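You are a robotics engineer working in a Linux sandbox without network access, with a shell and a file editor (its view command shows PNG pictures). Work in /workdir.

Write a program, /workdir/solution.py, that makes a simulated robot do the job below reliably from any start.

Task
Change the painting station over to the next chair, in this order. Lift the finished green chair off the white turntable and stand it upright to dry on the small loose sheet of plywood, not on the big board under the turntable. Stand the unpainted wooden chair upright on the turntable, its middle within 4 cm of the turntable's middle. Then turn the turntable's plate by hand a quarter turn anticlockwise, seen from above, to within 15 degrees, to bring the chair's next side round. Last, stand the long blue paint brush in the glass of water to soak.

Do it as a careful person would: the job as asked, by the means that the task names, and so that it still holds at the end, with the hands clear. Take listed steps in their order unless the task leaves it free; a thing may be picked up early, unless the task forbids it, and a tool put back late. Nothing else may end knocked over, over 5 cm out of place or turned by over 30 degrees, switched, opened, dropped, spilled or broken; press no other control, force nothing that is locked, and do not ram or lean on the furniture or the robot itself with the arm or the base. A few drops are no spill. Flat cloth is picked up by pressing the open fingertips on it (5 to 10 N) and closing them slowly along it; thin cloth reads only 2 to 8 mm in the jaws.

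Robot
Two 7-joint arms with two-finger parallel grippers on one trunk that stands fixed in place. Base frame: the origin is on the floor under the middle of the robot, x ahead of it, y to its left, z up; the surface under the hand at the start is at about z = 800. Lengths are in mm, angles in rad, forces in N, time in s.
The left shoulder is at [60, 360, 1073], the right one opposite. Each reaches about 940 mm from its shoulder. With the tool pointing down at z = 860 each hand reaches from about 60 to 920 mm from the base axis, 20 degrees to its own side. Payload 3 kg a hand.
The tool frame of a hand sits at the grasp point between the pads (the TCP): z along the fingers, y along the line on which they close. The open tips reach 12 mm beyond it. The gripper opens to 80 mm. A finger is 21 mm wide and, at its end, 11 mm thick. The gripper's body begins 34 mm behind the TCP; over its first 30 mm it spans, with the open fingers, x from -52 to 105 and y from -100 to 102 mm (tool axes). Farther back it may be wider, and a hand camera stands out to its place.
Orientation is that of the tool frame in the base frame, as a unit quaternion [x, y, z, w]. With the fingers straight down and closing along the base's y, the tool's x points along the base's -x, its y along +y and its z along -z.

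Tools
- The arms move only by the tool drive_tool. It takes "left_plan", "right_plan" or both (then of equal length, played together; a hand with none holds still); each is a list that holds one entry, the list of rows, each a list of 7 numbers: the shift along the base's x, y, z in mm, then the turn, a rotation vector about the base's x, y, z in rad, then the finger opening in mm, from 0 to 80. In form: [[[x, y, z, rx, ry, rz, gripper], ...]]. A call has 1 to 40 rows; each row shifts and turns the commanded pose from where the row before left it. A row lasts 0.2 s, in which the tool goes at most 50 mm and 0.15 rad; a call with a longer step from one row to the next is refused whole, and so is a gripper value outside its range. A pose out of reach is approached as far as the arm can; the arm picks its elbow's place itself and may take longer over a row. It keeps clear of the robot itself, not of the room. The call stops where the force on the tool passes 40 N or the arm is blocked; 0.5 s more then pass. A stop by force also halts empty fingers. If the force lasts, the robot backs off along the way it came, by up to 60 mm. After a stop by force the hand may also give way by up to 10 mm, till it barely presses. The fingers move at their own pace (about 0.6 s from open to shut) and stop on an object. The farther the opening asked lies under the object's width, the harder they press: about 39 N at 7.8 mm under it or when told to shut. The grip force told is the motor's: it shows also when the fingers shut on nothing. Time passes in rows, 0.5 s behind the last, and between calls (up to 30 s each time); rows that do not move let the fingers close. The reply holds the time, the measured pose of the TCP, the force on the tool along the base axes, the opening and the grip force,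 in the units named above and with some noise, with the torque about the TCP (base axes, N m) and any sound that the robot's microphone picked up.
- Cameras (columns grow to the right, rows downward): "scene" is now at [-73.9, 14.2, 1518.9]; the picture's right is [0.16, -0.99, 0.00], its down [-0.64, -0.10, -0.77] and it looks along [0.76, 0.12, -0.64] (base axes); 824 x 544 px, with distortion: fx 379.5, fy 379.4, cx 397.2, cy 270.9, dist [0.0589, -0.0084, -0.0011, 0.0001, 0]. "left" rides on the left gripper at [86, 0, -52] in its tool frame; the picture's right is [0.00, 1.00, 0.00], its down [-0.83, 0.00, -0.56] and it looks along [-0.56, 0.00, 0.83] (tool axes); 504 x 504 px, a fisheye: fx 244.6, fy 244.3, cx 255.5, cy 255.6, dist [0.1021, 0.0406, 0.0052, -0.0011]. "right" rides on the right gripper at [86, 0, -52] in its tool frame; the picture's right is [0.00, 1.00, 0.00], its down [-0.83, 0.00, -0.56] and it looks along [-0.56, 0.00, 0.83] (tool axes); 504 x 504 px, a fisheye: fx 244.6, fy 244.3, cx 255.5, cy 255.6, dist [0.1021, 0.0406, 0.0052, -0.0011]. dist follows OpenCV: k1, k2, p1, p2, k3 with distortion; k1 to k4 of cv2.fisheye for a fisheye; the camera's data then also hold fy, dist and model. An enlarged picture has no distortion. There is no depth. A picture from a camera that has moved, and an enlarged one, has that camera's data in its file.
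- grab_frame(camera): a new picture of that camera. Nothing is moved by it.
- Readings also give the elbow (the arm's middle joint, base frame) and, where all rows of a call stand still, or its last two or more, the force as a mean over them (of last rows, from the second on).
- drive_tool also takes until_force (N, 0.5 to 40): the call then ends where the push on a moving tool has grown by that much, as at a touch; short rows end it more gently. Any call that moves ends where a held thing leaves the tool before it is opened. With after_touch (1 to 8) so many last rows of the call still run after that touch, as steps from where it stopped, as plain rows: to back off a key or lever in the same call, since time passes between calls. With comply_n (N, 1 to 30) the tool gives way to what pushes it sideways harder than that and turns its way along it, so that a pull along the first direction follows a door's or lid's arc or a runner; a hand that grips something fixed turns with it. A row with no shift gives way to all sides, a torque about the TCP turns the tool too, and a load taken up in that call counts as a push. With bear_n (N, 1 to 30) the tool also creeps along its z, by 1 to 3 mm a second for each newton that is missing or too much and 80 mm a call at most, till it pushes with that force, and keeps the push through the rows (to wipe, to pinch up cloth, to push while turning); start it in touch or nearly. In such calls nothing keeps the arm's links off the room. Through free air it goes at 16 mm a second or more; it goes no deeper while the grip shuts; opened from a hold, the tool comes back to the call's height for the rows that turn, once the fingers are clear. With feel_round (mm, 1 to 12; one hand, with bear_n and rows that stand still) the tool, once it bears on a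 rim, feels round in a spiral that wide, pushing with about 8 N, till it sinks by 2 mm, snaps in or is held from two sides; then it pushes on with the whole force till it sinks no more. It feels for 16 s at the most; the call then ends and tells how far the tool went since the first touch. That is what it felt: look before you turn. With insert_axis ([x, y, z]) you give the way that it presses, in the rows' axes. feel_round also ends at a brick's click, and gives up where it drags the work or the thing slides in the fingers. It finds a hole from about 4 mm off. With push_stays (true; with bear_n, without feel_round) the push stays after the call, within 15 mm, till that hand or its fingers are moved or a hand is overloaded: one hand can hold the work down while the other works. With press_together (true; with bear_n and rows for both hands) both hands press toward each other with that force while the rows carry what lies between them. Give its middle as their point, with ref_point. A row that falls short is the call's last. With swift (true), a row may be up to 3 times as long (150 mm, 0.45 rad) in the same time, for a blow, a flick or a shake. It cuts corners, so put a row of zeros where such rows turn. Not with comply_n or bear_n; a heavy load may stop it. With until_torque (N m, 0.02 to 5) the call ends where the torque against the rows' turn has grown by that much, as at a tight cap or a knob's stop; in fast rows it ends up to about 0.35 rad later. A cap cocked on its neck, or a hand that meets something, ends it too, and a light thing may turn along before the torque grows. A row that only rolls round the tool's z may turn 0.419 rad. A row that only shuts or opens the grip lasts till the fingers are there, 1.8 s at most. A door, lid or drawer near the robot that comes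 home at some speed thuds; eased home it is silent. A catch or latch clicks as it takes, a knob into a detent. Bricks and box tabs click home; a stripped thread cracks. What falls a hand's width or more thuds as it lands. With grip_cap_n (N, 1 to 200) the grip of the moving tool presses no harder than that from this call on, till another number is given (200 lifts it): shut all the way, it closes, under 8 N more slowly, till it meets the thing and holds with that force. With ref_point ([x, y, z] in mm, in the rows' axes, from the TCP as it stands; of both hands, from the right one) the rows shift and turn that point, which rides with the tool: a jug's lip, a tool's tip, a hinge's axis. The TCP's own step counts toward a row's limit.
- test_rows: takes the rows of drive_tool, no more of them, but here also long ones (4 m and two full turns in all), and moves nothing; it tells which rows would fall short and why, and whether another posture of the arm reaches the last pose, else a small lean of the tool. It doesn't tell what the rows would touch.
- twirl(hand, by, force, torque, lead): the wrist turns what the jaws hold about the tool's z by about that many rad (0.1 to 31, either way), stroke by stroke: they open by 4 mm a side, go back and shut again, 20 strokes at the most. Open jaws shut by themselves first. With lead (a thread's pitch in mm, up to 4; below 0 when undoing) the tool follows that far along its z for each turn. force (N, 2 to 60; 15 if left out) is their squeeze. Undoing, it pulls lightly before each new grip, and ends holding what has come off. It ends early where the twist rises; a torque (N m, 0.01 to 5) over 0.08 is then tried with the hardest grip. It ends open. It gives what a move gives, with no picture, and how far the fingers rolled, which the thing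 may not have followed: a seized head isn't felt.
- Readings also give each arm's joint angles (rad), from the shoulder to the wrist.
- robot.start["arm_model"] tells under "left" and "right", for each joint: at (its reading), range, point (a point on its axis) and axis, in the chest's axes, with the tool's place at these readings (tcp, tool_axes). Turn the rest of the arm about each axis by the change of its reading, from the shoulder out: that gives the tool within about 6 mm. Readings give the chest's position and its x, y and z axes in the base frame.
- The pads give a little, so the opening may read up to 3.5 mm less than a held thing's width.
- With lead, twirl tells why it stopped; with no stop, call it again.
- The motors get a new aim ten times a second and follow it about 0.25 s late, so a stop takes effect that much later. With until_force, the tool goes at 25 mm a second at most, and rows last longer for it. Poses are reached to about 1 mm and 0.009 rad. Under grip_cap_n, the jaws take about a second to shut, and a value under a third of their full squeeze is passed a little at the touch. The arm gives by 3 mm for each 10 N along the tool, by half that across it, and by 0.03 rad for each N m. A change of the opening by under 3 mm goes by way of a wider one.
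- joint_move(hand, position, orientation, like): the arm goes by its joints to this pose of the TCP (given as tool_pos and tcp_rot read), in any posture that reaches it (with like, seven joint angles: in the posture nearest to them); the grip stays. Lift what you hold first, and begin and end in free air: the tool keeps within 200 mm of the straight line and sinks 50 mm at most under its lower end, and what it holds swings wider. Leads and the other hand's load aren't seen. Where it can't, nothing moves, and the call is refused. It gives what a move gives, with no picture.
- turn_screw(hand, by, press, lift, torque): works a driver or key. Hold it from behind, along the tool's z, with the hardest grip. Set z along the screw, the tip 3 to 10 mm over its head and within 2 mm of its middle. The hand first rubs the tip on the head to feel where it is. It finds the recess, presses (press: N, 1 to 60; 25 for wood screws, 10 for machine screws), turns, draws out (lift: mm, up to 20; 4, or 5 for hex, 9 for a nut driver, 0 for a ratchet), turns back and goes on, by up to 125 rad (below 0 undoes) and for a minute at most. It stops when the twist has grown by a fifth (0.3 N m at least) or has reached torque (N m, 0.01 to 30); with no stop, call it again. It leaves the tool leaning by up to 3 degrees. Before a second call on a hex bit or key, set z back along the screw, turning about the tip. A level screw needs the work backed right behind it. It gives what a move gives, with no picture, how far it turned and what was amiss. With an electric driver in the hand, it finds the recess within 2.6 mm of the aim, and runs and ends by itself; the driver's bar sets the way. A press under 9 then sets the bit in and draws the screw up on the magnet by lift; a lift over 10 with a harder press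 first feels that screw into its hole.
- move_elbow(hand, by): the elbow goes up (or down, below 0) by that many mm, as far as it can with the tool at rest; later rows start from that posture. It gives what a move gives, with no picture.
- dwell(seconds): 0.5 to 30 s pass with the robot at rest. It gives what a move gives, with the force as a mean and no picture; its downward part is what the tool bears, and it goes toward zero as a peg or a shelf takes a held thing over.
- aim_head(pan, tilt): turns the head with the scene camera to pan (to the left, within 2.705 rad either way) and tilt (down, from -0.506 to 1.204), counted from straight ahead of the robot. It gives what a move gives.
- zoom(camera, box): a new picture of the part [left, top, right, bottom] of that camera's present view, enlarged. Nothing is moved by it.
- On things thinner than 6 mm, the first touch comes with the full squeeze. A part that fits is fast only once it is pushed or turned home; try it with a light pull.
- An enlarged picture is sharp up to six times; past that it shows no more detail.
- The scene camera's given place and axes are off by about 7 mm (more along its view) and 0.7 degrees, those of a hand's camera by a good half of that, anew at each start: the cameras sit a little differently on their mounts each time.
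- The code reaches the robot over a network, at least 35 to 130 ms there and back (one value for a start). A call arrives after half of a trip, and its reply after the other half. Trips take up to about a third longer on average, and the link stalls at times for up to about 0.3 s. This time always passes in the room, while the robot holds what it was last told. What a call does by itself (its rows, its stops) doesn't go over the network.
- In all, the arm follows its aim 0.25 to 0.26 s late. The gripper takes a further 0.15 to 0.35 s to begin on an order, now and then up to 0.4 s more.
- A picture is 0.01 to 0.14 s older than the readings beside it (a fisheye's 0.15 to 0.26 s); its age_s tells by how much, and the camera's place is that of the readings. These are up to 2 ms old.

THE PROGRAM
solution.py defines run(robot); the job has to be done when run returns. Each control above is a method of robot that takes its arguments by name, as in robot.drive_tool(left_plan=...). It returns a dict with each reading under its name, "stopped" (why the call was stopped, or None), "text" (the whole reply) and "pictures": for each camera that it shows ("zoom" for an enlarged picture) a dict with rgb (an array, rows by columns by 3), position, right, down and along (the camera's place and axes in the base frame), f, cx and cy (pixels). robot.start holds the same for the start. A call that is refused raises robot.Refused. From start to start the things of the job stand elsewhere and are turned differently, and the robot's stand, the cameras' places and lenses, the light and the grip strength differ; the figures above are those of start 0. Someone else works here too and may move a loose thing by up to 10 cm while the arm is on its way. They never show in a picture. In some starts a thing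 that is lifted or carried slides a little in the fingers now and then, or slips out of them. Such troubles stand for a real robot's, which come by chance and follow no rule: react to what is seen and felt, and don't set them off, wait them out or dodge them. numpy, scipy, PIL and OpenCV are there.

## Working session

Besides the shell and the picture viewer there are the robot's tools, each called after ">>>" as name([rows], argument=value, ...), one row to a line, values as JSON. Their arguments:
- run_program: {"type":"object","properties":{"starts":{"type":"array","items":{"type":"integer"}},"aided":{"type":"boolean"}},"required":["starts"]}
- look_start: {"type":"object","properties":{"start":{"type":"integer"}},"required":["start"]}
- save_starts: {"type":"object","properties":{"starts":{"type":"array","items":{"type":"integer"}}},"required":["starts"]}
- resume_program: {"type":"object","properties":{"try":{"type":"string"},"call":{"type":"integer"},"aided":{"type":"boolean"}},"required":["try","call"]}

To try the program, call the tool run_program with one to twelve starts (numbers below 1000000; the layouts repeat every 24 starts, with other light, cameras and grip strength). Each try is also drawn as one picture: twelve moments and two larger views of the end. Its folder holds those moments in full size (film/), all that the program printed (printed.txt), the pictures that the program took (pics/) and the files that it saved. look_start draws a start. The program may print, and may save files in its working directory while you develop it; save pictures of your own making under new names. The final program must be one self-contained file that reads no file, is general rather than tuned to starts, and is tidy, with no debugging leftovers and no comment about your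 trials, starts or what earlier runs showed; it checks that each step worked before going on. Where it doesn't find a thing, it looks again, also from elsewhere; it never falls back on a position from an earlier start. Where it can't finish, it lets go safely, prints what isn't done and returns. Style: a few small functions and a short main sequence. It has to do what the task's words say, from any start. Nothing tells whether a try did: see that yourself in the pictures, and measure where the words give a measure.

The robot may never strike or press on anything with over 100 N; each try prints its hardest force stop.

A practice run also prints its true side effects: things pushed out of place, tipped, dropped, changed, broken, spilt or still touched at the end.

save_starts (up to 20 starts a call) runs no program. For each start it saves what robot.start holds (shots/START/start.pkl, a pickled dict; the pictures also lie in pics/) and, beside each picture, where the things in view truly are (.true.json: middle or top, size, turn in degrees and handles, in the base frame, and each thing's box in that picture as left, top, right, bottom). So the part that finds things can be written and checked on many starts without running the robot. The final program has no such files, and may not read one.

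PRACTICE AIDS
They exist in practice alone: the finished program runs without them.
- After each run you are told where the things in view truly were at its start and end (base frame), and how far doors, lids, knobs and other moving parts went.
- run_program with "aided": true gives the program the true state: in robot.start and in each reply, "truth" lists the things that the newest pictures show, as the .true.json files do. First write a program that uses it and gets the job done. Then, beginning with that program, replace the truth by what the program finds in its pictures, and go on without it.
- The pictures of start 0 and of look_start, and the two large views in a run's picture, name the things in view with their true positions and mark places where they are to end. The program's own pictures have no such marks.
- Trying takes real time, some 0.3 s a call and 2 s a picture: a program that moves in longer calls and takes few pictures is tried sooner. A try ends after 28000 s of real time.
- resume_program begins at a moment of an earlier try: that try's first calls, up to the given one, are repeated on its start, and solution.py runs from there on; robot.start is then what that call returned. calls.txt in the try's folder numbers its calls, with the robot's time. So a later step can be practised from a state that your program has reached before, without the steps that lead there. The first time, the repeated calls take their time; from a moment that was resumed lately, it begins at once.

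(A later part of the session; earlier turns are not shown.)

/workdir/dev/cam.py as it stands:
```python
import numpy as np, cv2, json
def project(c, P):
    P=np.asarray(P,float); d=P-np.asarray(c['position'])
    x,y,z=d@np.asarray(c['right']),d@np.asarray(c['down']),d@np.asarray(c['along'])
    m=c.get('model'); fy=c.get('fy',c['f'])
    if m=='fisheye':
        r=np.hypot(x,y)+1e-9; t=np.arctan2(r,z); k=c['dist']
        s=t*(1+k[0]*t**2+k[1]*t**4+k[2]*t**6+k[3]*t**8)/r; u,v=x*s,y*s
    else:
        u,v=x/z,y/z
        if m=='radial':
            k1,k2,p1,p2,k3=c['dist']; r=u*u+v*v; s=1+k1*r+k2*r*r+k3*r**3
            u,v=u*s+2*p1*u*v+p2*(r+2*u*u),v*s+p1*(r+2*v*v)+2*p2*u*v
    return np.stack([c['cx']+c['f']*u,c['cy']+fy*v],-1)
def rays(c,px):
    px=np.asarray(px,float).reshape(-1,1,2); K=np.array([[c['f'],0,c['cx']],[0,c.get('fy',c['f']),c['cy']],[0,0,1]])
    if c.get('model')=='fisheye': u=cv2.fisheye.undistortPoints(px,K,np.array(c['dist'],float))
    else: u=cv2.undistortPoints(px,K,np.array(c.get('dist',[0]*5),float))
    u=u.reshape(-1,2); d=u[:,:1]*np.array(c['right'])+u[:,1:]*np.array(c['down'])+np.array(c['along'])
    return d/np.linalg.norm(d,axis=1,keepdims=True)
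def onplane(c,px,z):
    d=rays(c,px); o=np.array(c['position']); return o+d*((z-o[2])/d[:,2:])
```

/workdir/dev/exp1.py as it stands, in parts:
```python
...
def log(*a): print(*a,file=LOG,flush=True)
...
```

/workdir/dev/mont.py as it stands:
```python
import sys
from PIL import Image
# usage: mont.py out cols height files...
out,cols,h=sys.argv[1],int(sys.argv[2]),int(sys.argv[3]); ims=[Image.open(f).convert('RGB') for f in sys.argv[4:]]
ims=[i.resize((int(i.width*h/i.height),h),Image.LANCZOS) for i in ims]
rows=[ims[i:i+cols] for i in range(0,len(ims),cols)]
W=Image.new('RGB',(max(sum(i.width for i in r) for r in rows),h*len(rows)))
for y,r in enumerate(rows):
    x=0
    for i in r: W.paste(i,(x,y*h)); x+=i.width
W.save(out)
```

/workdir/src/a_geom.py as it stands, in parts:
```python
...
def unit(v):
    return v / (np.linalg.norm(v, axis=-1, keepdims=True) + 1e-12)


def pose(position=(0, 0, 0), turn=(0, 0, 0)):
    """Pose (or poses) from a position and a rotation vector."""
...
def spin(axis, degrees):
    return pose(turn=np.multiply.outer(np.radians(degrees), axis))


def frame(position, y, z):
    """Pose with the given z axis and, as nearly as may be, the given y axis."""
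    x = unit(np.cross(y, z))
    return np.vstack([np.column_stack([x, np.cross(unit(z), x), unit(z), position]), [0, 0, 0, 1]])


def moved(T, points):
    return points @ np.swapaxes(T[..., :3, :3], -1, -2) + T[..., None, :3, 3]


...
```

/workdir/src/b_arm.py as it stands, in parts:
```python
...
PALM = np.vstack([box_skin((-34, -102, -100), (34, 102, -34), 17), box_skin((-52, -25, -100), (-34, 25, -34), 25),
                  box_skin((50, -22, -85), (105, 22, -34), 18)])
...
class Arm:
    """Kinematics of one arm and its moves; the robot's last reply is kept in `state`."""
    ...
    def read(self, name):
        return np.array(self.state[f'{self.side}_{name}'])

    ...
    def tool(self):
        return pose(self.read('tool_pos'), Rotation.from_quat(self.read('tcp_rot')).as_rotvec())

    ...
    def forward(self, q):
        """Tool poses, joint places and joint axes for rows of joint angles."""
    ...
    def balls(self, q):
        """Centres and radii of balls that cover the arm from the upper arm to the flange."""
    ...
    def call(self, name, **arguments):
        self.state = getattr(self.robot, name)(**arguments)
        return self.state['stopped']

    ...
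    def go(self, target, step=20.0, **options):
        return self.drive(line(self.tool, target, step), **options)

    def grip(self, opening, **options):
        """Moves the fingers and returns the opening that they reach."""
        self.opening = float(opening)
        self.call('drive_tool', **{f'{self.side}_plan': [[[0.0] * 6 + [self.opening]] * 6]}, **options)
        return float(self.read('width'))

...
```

View /workdir/dev/m0.png

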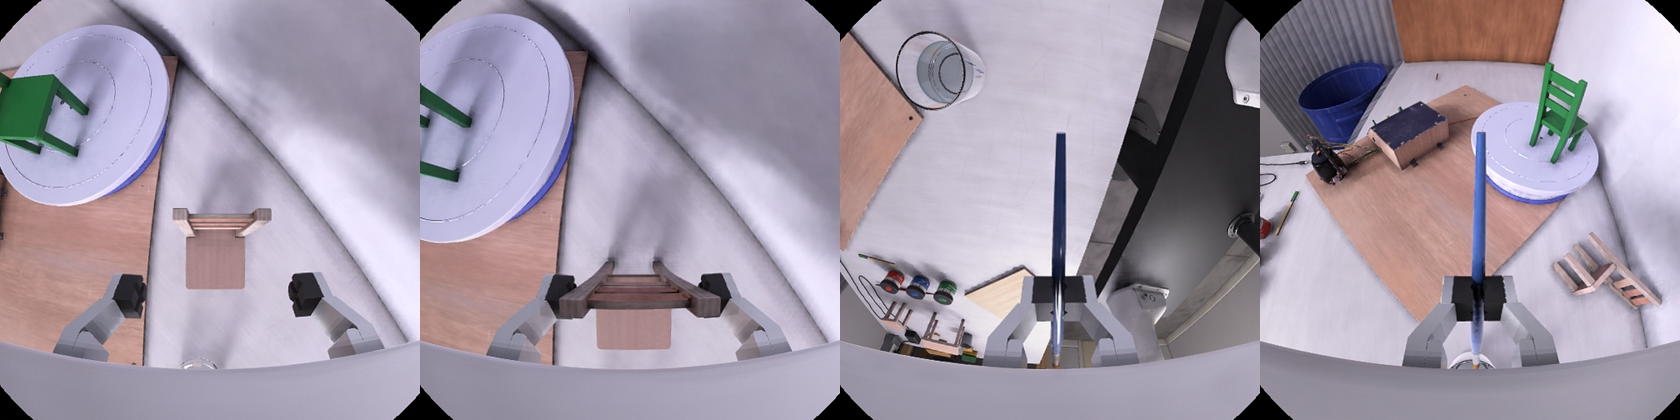

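```bash
cd /workdir; head -13 dev/exp1.py > dev/exph.py; cat > dev/exp2.py <<'E'
def tw(R,name='small wooden chair'):
    T={t['name']:t for t in R.robot.grab_frame(camera='right')['truth']}; t=T.get(name)
    log('    ',R.read('tool_pos'),R.read('width'),R.read('ft_force'),R.read('ft_torque'),R.state['stopped'],t and (t['centre'],t['yaw'],t['tilt'])); return t
def run(robot):
    import pickle
    robot.start.setdefault('arm_model',None); log(list(robot.start.keys()))
    if robot.start['arm_model'] is None: robot.start['arm_model']=MODEL
    R=Arm(robot,'right'); u,n=unit(np.array([0,-.15,1])),unit(np.array([0,1,.15]))
    a=np.radians(45); b=np.radians(30)
    G={'B':(frame((0,-37,152),X,-(np.cos(a)*u+np.sin(a)*n)),80),'A':(frame((29.5,-37.3,155),-n,-(np.cos(b)*u+np.sin(b)*X)),45),'S':(frame((0,31,64),X,-(.5*Z+.866*Y)),80)}
    for k in 'BBASB':
        w=tw(R); W=pose(np.array(w['centre'])-85*Z)@spin(Z,w['yaw']); gr,op=G[k]; log(k)
        if w['tilt']>10: break
        if (W@gr)[2,0]<0: gr=gr@spin(Z,180)
        R.grip(op); R.go(pose(50*Z)@R.tool); R.go(pose(90*Z)@W@gr@pose(-50*Z)); R.go(W@gr@pose(-50*Z)); R.go(W@gr,step=10); R.grip(0); tw(R)
        for h in (8,25,80):
            s=R.go(pose(h*Z)@W@gr,step=10); tw(R)
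            if s: break
        if not s:
            R.call('dwell',seconds=4); tw(R); R.go(pose(8*Z)@W@gr); R.go(pose(-5*Z)@W@gr,step=2,until_force=3); tw(R)
        R.grip(op); R.go(R.tool@pose(-60*Z))
E
python3 -c "
import pickle; print('MODEL=',pickle.load(open('shots/0/start.pkl','rb'))['arm_model'])" > dev/model0.py
cat src/a_geom.py src/b_arm.py dev/exph.py dev/model0.py dev/exp2.py > solution.py
```

```text
(no output)
```

>>> resume_program(try="runs/004_start0", call=27, aided=true)

```text
start 0: the program crashed; ended at 52 s after 0 calls; force stops 0; side effects: none; picture: runs/005_start0/film.png
truly, at the start (base frame, mm): finished model chair middle [951.0, -306.0, 965.0], turned 132.0 degrees; plywood sheet middle [440.0, 307.0, 804.0], turned -136.0 degrees; small wooden chair middle [696.0, -368.0, 885.0], turned 50.0 degrees; turntable top [974.0, -341.0, 880.0], turned -180.0 degrees; turntable plate middle [974.0, -341.0, 872.0], turned to 0.0 degrees (shut 0.0, open 90.0); blue art brush middle [390.0, -77.0, 805.0], turned 100.0 degrees; rinsing glass middle [544.0, -203.0, 846.0], turned -10.0 degrees; teach arm upper link middle [913.0, 108.0, 927.0], turned to -0.0 degrees (shut 0.0, open 60.0); teach arm fore link middle [904.0, 83.0, 890.0], turned to 0.0 degrees (shut 0.0, open 100.0); teach arm hand middle [899.0, 99.0, 838.0], turned to 0.0 degrees (shut 0.0, open 110.0); lid of the green paint middle [620.0, 295.0, 845.0], turned 180.0 degrees; lid of the blue paint middle [700.0, 295.0, 845.0], turned 180.0 degrees; teach arm swivel middle [937.0, 133.0, 884.0], turned to -0.0 degrees (shut 0.0, open -45.0); lid of the red paint middle [780.0, 295.0, 845.0], turned 180.0 degrees; pot of green paint middle [620.0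, 295.0, 823.0], turned 180.0 degrees; pot of blue paint middle [700.0, 295.0, 823.0], turned 180.0 degrees
truly, at the end (base frame, mm): finished model chair middle [951.0, -306.0, 965.0], turned 132.0 degrees; plywood sheet middle [440.0, 307.0, 804.0], turned -136.0 degrees; small wooden chair middle [696.0, -368.0, 885.0], turned 50.0 degrees; turntable top [974.0, -341.0, 880.0], turned -180.0 degrees; turntable plate middle [974.0, -341.0, 872.0], turned to 0.0 degrees (shut 0.0, open 90.0); blue art brush middle [390.0, -77.0, 805.0], turned 100.0 degrees; rinsing glass middle [544.0, -203.0, 846.0], turned -10.0 degrees
truly, parts that move: turntable plate turns from 0 (shut) to 90 (open) degrees: 0 at the start, 0 to 0 on the way, 0 at the end; teach arm upper link turns from 0 (shut) to 60 (open) degrees: -0 at the start, -0 to -0 on the way, -0 at the end; teach arm fore link turns from 0 (shut) to 100 (open) degrees: 0 at the start, 0 to 0 on the way, 0 at the end; teach arm hand turns from 0 (shut) to 110 (open) degrees: 0 at the start, 0 to 0 on the way, 0 at the end; teach arm swivel turns from 0 (shut) to -45 (open) degrees: -0 at the start, -0 to -0 on the way, -0 at the end
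Traceback (most recent call last):
  File "solution.py", line 209
    MODEL= {'left': {'at': [0.46373, 0.39811, 0.03892, 1.39365, -0.01553, 1.34984, 0.50318], 'range': [[-2.86234, 2.86234], [-1.72788, 1.72788], [-2.86234, 2.86234], [0.10472, 3.03687], [-2.86234, 2.86234], [-0.57596, 3.12414], [-3.64774, 2.07694]], 'point': [[60.0, 360.0, 0.0], [60.0, 360.0, 0.0], [169.6, 305.2, 291.3], [236.1, 268.3, 259.3], [580.8, 80.1, 255.7], [580.8, 80.1, 255.7], [657.9, 37.7, 148.8]], 'axis': [[0.0, 0.0, -1.0], [0.4473, 0.8944, 0.0], [-0.3468, 0.1734, -0.9218], [0.4791, 0.8776, -0.0151], [-0.8549, 0.4704, 0.2189], [0.4821, 0.8761, 0.0], [-0.0001, 0.0001, 1.0]], 'slides': [False, False, False, False, False, False, False], 'tcp': [657.9, 37.7, 48.8], 'tool_axes': [[-1.0, -0.0001, -0.0001], [-0.0001, 1.0, -0.0001], [0.0001, -0.0001, -1.0]]}, 'right': {'at': [-0.12182, -0.41923, -0.00611, 2.41798, -0.00279, 1.14284, -0.12619], 'range': [[-2.86234, 2.86234], [-1.72788, 1.72788], [-2.86234, 2.86234], [0.10472, 3.03687], [-2.86234, 2.86234], [-0.57596, 3.12414], [-3.6477
    ^^^^^
IndentationError: expected an indented block after function definition on line 208
```

```bash
cd /workdir; cat $(ls -d runs/* | tail -1)/log.txt | cut -c1-400
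```

```text
cat: runs/005_start0/log.txt: No such file or directory
```

```bash
cd /workdir; head -12 dev/exp1.py | grep -v "^def run" > dev/exph.py; sed -n 13p dev/exp1.py | cut -c1-50; cat src/a_geom.py src/b_arm.py dev/exph.py dev/model0.py dev/exp2.py > solution.py; python3 -m py_compile solution.py && echo ok
```

```text
def go(arm,T,tag,**k):
ok
```

>>> resume_program(try="runs/004_start0", call=27, aided=true)

```text
start 0: the program ran to its end; ended at 173 s after 86 calls; force stops 0; side effects: none; picture: runs/006_start0/film.png
truly, at the start (base frame, mm): finished model chair middle [951.0, -306.0, 965.0], turned 132.0 degrees; plywood sheet middle [440.0, 307.0, 804.0], turned -136.0 degrees; small wooden chair middle [696.0, -368.0, 885.0], turned 50.0 degrees; turntable top [974.0, -341.0, 880.0], turned -180.0 degrees; turntable plate middle [974.0, -341.0, 872.0], turned to 0.0 degrees (shut 0.0, open 90.0); blue art brush middle [390.0, -77.0, 805.0], turned 100.0 degrees; rinsing glass middle [544.0, -203.0, 846.0], turned -10.0 degrees; teach arm upper link middle [913.0, 108.0, 927.0], turned to -0.0 degrees (shut 0.0, open 60.0); teach arm fore link middle [904.0, 83.0, 890.0], turned to 0.0 degrees (shut 0.0, open 100.0); teach arm hand middle [899.0, 99.0, 838.0], turned to 0.0 degrees (shut 0.0, open 110.0); lid of the green paint middle [620.0, 295.0, 845.0], turned 180.0 degrees; lid of the blue paint middle [700.0, 295.0, 845.0], turned 180.0 degrees; teach arm swivel middle [937.0, 133.0, 884.0], turned to -0.0 degrees (shut 0.0, open -45.0); lid of the red paint middle [780.0, 295.0, 845.0], turned 180.0 degrees; pot of green paint middle [620.0, 295.0, 823.0], turned 180.0 degrees; pot of blue paint middle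 [700.0, 295.0, 823.0], turned 180.0 degrees
truly, at the end (base frame, mm): finished model chair middle [951.0, -306.0, 965.0], turned 132.0 degrees; plywood sheet middle [440.0, 307.0, 804.0], turned -136.0 degrees; small wooden chair middle [777.0, -449.0, 888.0], turned 51.0 degrees; turntable top [974.0, -341.0, 880.0], turned -180.0 degrees; turntable plate middle [974.0, -341.0, 872.0], turned to 0.0 degrees (shut 0.0, open 90.0); blue art brush middle [390.0, -77.0, 805.0], turned 100.0 degrees; rinsing glass middle [544.0, -203.0, 846.0], turned -10.0 degrees
truly, parts that move: turntable plate turns from 0 (shut) to 90 (open) degrees: 0 at the start, 0 to 0 on the way, 0 at the end; teach arm upper link turns from 0 (shut) to 60 (open) degrees: -0 at the start, -0 to -0 on the way, -0 at the end; teach arm fore link turns from 0 (shut) to 100 (open) degrees: 0 at the start, 0 to 0 on the way, 0 at the end; teach arm hand turns from 0 (shut) to 110 (open) degrees: 0 at the start, 0 to 0 on the way, 0 at the end; teach arm swivel turns from 0 (shut) to -45 (open) degrees: -0 at the start, -0 to -0 on the way, -0 at the end
```

```bash
cd /workdir; cat $(ls -d runs/* | tail -1)/log.txt | cut -c1-400
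```

```text
['stopped', 'text', 't', 'left_tool_pos', 'left_tcp_rot', 'left_ft_force', 'left_ft_torque', 'left_width', 'left_grip_force', 'left_joint angles', 'left_elbow', 'right_tool_pos', 'right_tcp_rot', 'right_ft_force', 'right_ft_torque', 'right_width', 'right_grip_force', 'right_joint angles', 'right_elbow', "right joints allow a turn about the tool's z of", 'chest position', 'chest axes', 'head pan, t
     [ 693.3 -365.  1008. ] 79.2 [ 0.4 -0.3 -0.4] [-0.03 -0.03  0.02] None ([696.0, -368.0, 885.0], 50.0, 0)
B
     [ 725.4 -391.6  950.7] 66.8 [ 0.7  0.2 -0.7] [ 0.02 -0.03  0.  ] None ([697.0, -367.0, 885.0], 50.0, 1)
     [ 724.1 -391.5  960.3] 66.8 [ 0.3 -0.5 -1.2] [-0.01  0.    0.01] None ([696.0, -368.0, 895.0], 49.0, 1)
     [ 724.1 -391.4  978. ] 66.8 [0.1 0.  1.6] [ 0.09  0.03 -0.01] None ([706.0, -375.0, 890.0], 49.0, 8)
     [ 723.5 -391.6 1031.5] 57.6 [-0.2 -0.6 -0.1] [0.01 0.01 0.01] None ([735.0, -443.0, 898.0], 46.0, 14)
     [ 723.5 -391.5 1031.6] 0.0 [-0.1 -0.4  0.3] [ 0.01 -0.02 -0.04] None ([737.0, -416.0, 885.0], 51.0, 0)
     [ 724.6 -391.4  947.2] 0.0 [-0.6 -0.5  0. ] [-0.01  0.   -0.02] None ([737.0, -416.0, 885.0], 51.0, 0)
     [ 696.7 -368.7  995.6] 79.7 [-0.1 -0.7 -0.4] [ 0.02  0.   -0.01] None ([737.0, -416.0, 885.0], 51.0, 0)
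B
     [ 766.  -439.8  952.7] 67.0 [-0.2 -0.2  0.1] [0.01 0.01 0.01] None ([737.0, -416.0, 885.0], 51.0, 1)
     [ 765.7 -439.2  959.2] 67.0 [ 0.  -0.6 -1.3] [-0.03 -0.05 -0.04] None ([737.0, -416.0, 892.0], 51.0, 1)
     [ 766.2 -439.5  977.7] 67.0 [-0.1 -0.1 -0.9] [-0.04  0.01 -0.01] None ([738.0, -414.0, 911.0], 51.0, 1)
     [ 765.4 -439.9 1030.5] 67.0 [ 0.5 -0.9 -1.4] [ 0.03 -0.05 -0.03] None ([737.0, -415.0, 964.0], 51.0, 1)
     [ 765.4 -439.8 1030.4] 67.0 [ 0.6 -0.1 -0.4] [-0.01 -0.04  0.02] None ([737.0, -415.0, 963.0], 51.0, 1)
     [ 766.  -438.3  956.6] 66.9 [ 0.  -0.4  1. ] [0.04 0.05 0.  ] stopped in row 4 (right hand): the force on the tool changed by as much as was asked; the commanded pose now lies on the row's line, as far along as the tool got ([738.0, -417.0, 887.0], 51.0, 2)
     [ 737.4 -416.4 1005.6] 79.9 [-0.1  0.1  0.3] [0.   0.01 0.  ] None ([739.0, -418.0, 885.0], 51.0, 0)
A
     [ 784.9 -407.9 1056.9] 0.0 [ 0.8 -0.1  0.1] [0.01 0.   0.02] None ([739.0, -418.0, 885.0], 51.0, 0)
     [ 783.8 -408.2 1047.4] 0.0 [ 0.6 -0.6 -0.1] [-0.01 -0.01  0.  ] None ([739.0, -418.0, 885.0], 51.0, 0)
     [ 783.5 -409.3 1043.4] 0.0 [-0.1  0.3 -0.7] [-0.01 -0.02  0.  ] None ([739.0, -418.0, 885.0], 51.0, 0)
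     [ 783.3 -408.3 1043.4] 0.0 [ 0.7  0.4 -0.3] [ 0.02 -0.03  0.03] None ([739.0, -418.0, 885.0], 51.0, 0)
     [ 783.3 -408.3 1043.3] 0.0 [-0.5 -1.4 -0.6] [ 0.01 -0.01  0.03] None ([739.0, -418.0, 885.0], 51.0, 0)
     [ 777.7 -416.5  968.5] 0.0 [0.5 0.  1.1] [ 0.    0.02 -0.03] stopped in row 38 (right hand): the force on the tool changed by as much as was asked; the commanded pose now lies on the row's line, as far along as the tool got ([741.0, -419.0, 885.0], 48.0, 1)
     [ 777.3 -415.2  970.5] 45.3 [ 0.7 -0.3  1. ] [-0.04  0.01  0.01] None ([750.0, -427.0, 888.0], 48.0, 9)
S
     [ 726.6 -406.2  867.3] 66.7 [ 0.2  0.2 -0.1] [0.03 0.   0.  ] None ([776.0, -448.0, 888.0], 50.0, 30)
     [ 727.8 -405.7  874.7] 66.7 [0.3 0.5 0. ] [-0.02  0.07  0.11] None ([777.0, -448.0, 895.0], 51.0, 30)
     [ 727.  -406.1  892.1] 66.7 [ 0.6  0.6 -0.3] [-0.04  0.07  0.11] None ([776.0, -448.0, 912.0], 51.0, 30)
     [ 726.9 -406.   947.2] 66.7 [ 0.8  0.9 -0.5] [0.   0.03 0.08] None ([776.0, -449.0, 968.0], 50.0, 30)
     [ 726.8 -406.   947.1] 66.7 [-0.1  0.9  0.3] [-0.02  0.03  0.1 ] None ([776.0, -449.0, 968.0], 50.0, 30)
     [ 727.  -406.6  866.8] 66.6 [-0.3  1.3  0.5] [-0.04 -0.03  0.04] stopped in row 7 (right hand): the force on the tool changed by as much as was asked; the commanded pose now lies on the row's line, as far along as the tool got ([776.0, -449.0, 888.0], 50.0, 30)
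     [ 688.4 -371.7  897. ] 80.3 [ 0.7 -0.2 -0.7] [-0.03  0.02 -0.01] None ([777.0, -449.0, 888.0], 51.0, 30)
B
```

```bash
cd /workdir; cat src/a_geom.py src/b_arm.py > dev/lib.py; cat > dev/t1.py <<'E'
import sys,pickle; sys.path.insert(0,'dev')
from lib import *
np.set_printoptions(suppress=True,precision=1,linewidth=200)
class Rb: start=pickle.load(open('shots/0/start.pkl','rb'))
R,L=Arm(Rb,'right'),Arm(Rb,'left')
T,p,a=R.forward(np.array([[1.13,0.55,0.08,1.67,-1.55,0.71,-1.33]])); print(p[0],T[0].round(2)*[100,100,100,1])
b,r=R.balls(np.array([[1.13,0.55,0.08,1.67,-1.55,0.71,-1.33]]))
print(np.linalg.norm(b[0,:,:2]-[60,360],axis=1)-r, b[0,:,2]); P=moved(T[0],PALM); d=np.linalg.norm(P[:,:2]-[60,360],axis=1); print(d.min(),P[d.argmin()])
T,p,a=L.forward(np.array([[-0.57,-0.9,-0.33,2.46,-0.25,1.56,-0.78]])); print(p[0])
E
python3 dev/t1.py; python3 dev/mont.py dev/m0.png 2 400 runs/004_start0/film/03*.png runs/004_start0/film/01*.png
```

```text
[[  60.  -360.1 1073. ]
 [  60.  -360.1 1073. ]
 [ 130.5 -210.8 1342.4]
 [ 154.4 -144.5 1299.4]
 [ 277.5  189.6 1133.6]
 [ 277.5  189.6 1133.6]
 [ 317.3  292.6 1049.9]] [[  39.    45.    81.   397.8]
 [  34.   -88.    33.   325.1]
 [  86.    15.   -50.  1000.4]
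 [   0.     0.     0.     1. ]]
[510.1 433.  464.7 223.4 214.9 361.2 293.7 237.2 193.6 168.2 145.8 133.5] [1342.4 1300.6 1298.1 1105.8 1161.5 1257.9 1216.5 1175.  1064.7 1084.5 1104.3 1119.2]
198.6564249670368 [ 258.4  370.8 1005.6]
[[  60.   359.9 1073. ]
 [  60.   359.9 1073. ]
 [-148.4  226.3 1269.5]
 [-121.9  275.  1330.6]
 [ 138.4  559.7 1404.3]
 [ 138.4  559.7 1404.3]
 [ 201.3  620.4 1296.9]]
```

```bash
cd /workdir; cat > dev/tips.py <<'E'
import sys,pickle; sys.path.insert(0,'dev')
from cam import *
from scipy.spatial.transform import Rotation as Rot
from scipy.optimize import least_squares
np.set_printoptions(suppress=True,precision=2,linewidth=200)
acc=[];data=[]
for i in range(24):
  s=pickle.load(open(f'shots/{i}/start.pkl','rb'))
  for side in ('right','left'):
    c=s['pictures'][side]; R=Rot.from_quat(s[side+'_tcp_rot']).as_matrix(); g=c['rgb'].max(2)
    got=[]
    for u,v in project(c,np.array([[0,-45,2],[0,45,2]])@R.T+s[side+'_tool_pos']).round().astype(int):
        w=g[v-50:v+50,u-45:u+45].astype(np.float32); dark=np.percentile(w[35:65,33:57],40)
        m=cv2.morphologyEx((w<dark*1.5+32).astype(np.uint8),cv2.MORPH_OPEN,np.ones((7,7)))
        n,lab,st,ce=cv2.connectedComponentsWithStats(m); k=lab[50,45]
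        got.append((*(ce[k]+[u-45,v-50]),*st[k,2:],dark))
    got=np.array(got); ok=(abs(got[:,4]-1700)<350).all() and abs(got[0,4]-got[1,4])<250
    if i<5: print(i,side,ok,got.ravel())
    if ok: data.append((c,R,np.array(s[side+'_tool_pos']),got[:,:2],side))
    if ok and side=='right':
        M,_=cv2.estimateAffinePartial2D(got[:,:2],np.array([[150,355],[360,355.]])); acc.append(cv2.warpAffine(c['rgb'],M,(504,504)))
print(len(data),sum(d[4]=='right' for d in data))
def res(p): return np.concatenate([(project(c,np.array([[p[0],-p[1],p[2]],[p[0],p[1],p[2]]])@R.T+t)-uv).ravel() for c,R,t,uv,_ in data])
r=least_squares(res,[0,45,2]); print(r.x,r.fun.reshape(-1,4).std(0),r.fun.reshape(-1,4).mean(0))
cv2.imwrite('dev/m0.png',cv2.resize(np.median(acc,0).astype(np.uint8)[300:460,40:470,::-1],None,fx=3,fy=3,interpolation=cv2.INTER_CUBIC))
E
python3 dev/tips.py
```

```text
0 right True [ 156.14  354.27   38.     53.   1585.     53.    365.71  352.62   40.     53.   1629.     42.  ]Traceback (most recent call last):
  File "/workdir/dev/tips.py", line 21, in <module>
    M,_=cv2.estimateAffinePartial2D(got[:,:2],np.array([[150,355],[360,355.]])); acc.append(cv2.warpAffine(c['rgb'],M,(504,504)))
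        ~~~~~~~~~~~~~~~~~~~~~~~~~~~^^^^^^^^^^^^^^^^^^^^^^^^^^^^^^^^^^^^^^^^^^^^
cv2.error: OpenCV(4.12.0) /io/opencv/modules/calib3d/src/ptsetreg.cpp:1108: error: (-215:Assertion failed) count >= 0 && to.checkVector(2) == count in function 'estimateAffinePartial2D'
```

View /workdir/dev/m0.png

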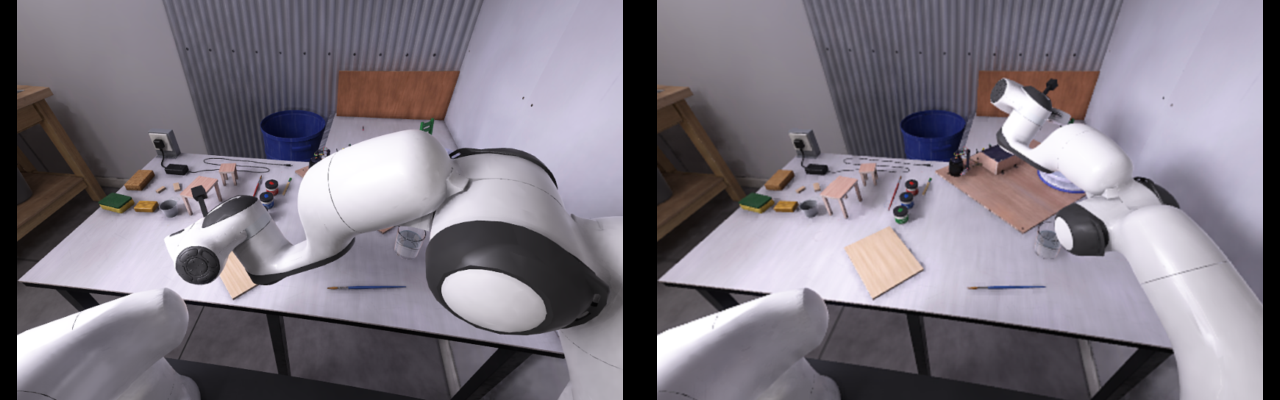

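```bash
cd /workdir; sed -i 's/estimateAffinePartial2D(got\[:,:2\],/estimateAffinePartial2D(got[:,:2].copy(),/' dev/tips.py; python3 dev/tips.py
```

```text
0 right True [ 156.14  354.27   38.     53.   1585.     53.    365.71  352.62   40.     53.   1629.     42.  ]
0 left False [ 156.    354.     72.     71.   2758.     57.    360.74  364.92   90.     83.   6386.     60.  ]
1 right False [ 145.08  341.81   38.     50.   1429.     61.    366.11  355.95   90.    100.   8913.    137.  ]
1 left False [ 160.58  342.2    64.     73.   2782.     44.    358.63  354.54   90.    100.   7325.     30.  ]
2 right False [ 141.49  364.92   42.     55.   1775.     62.    362.78  371.38   43.     65.   2085.     53.  ]
2 left False [ 154.74  344.83   39.     55.   1699.     43.    377.88  359.79   54.     95.   3143.     41.  ]
3 right False [ 131.51  366.52   46.     56.   1924.     57.    359.84  373.49   44.     64.   2146.     52.  ]
3 left False [ 161.15  353.38   57.     55.   2046.     43.    363.1   352.91   40.     55.   1735.     28.  ]
4 right True [ 151.9   355.84   43.     57.   1889.     60.    379.86  354.01   46.     57.   1988.     56.  ]
4 left False [ 157.94  345.3    69.     75.   3725.     42.    355.97  369.64   90.     79.   5638.     33.  ]
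10 9
[-0.11 44.46  4.37] [7.06 4.98 7.63 4.52] [-0.82  0.64 -0.83 -0.65]
```

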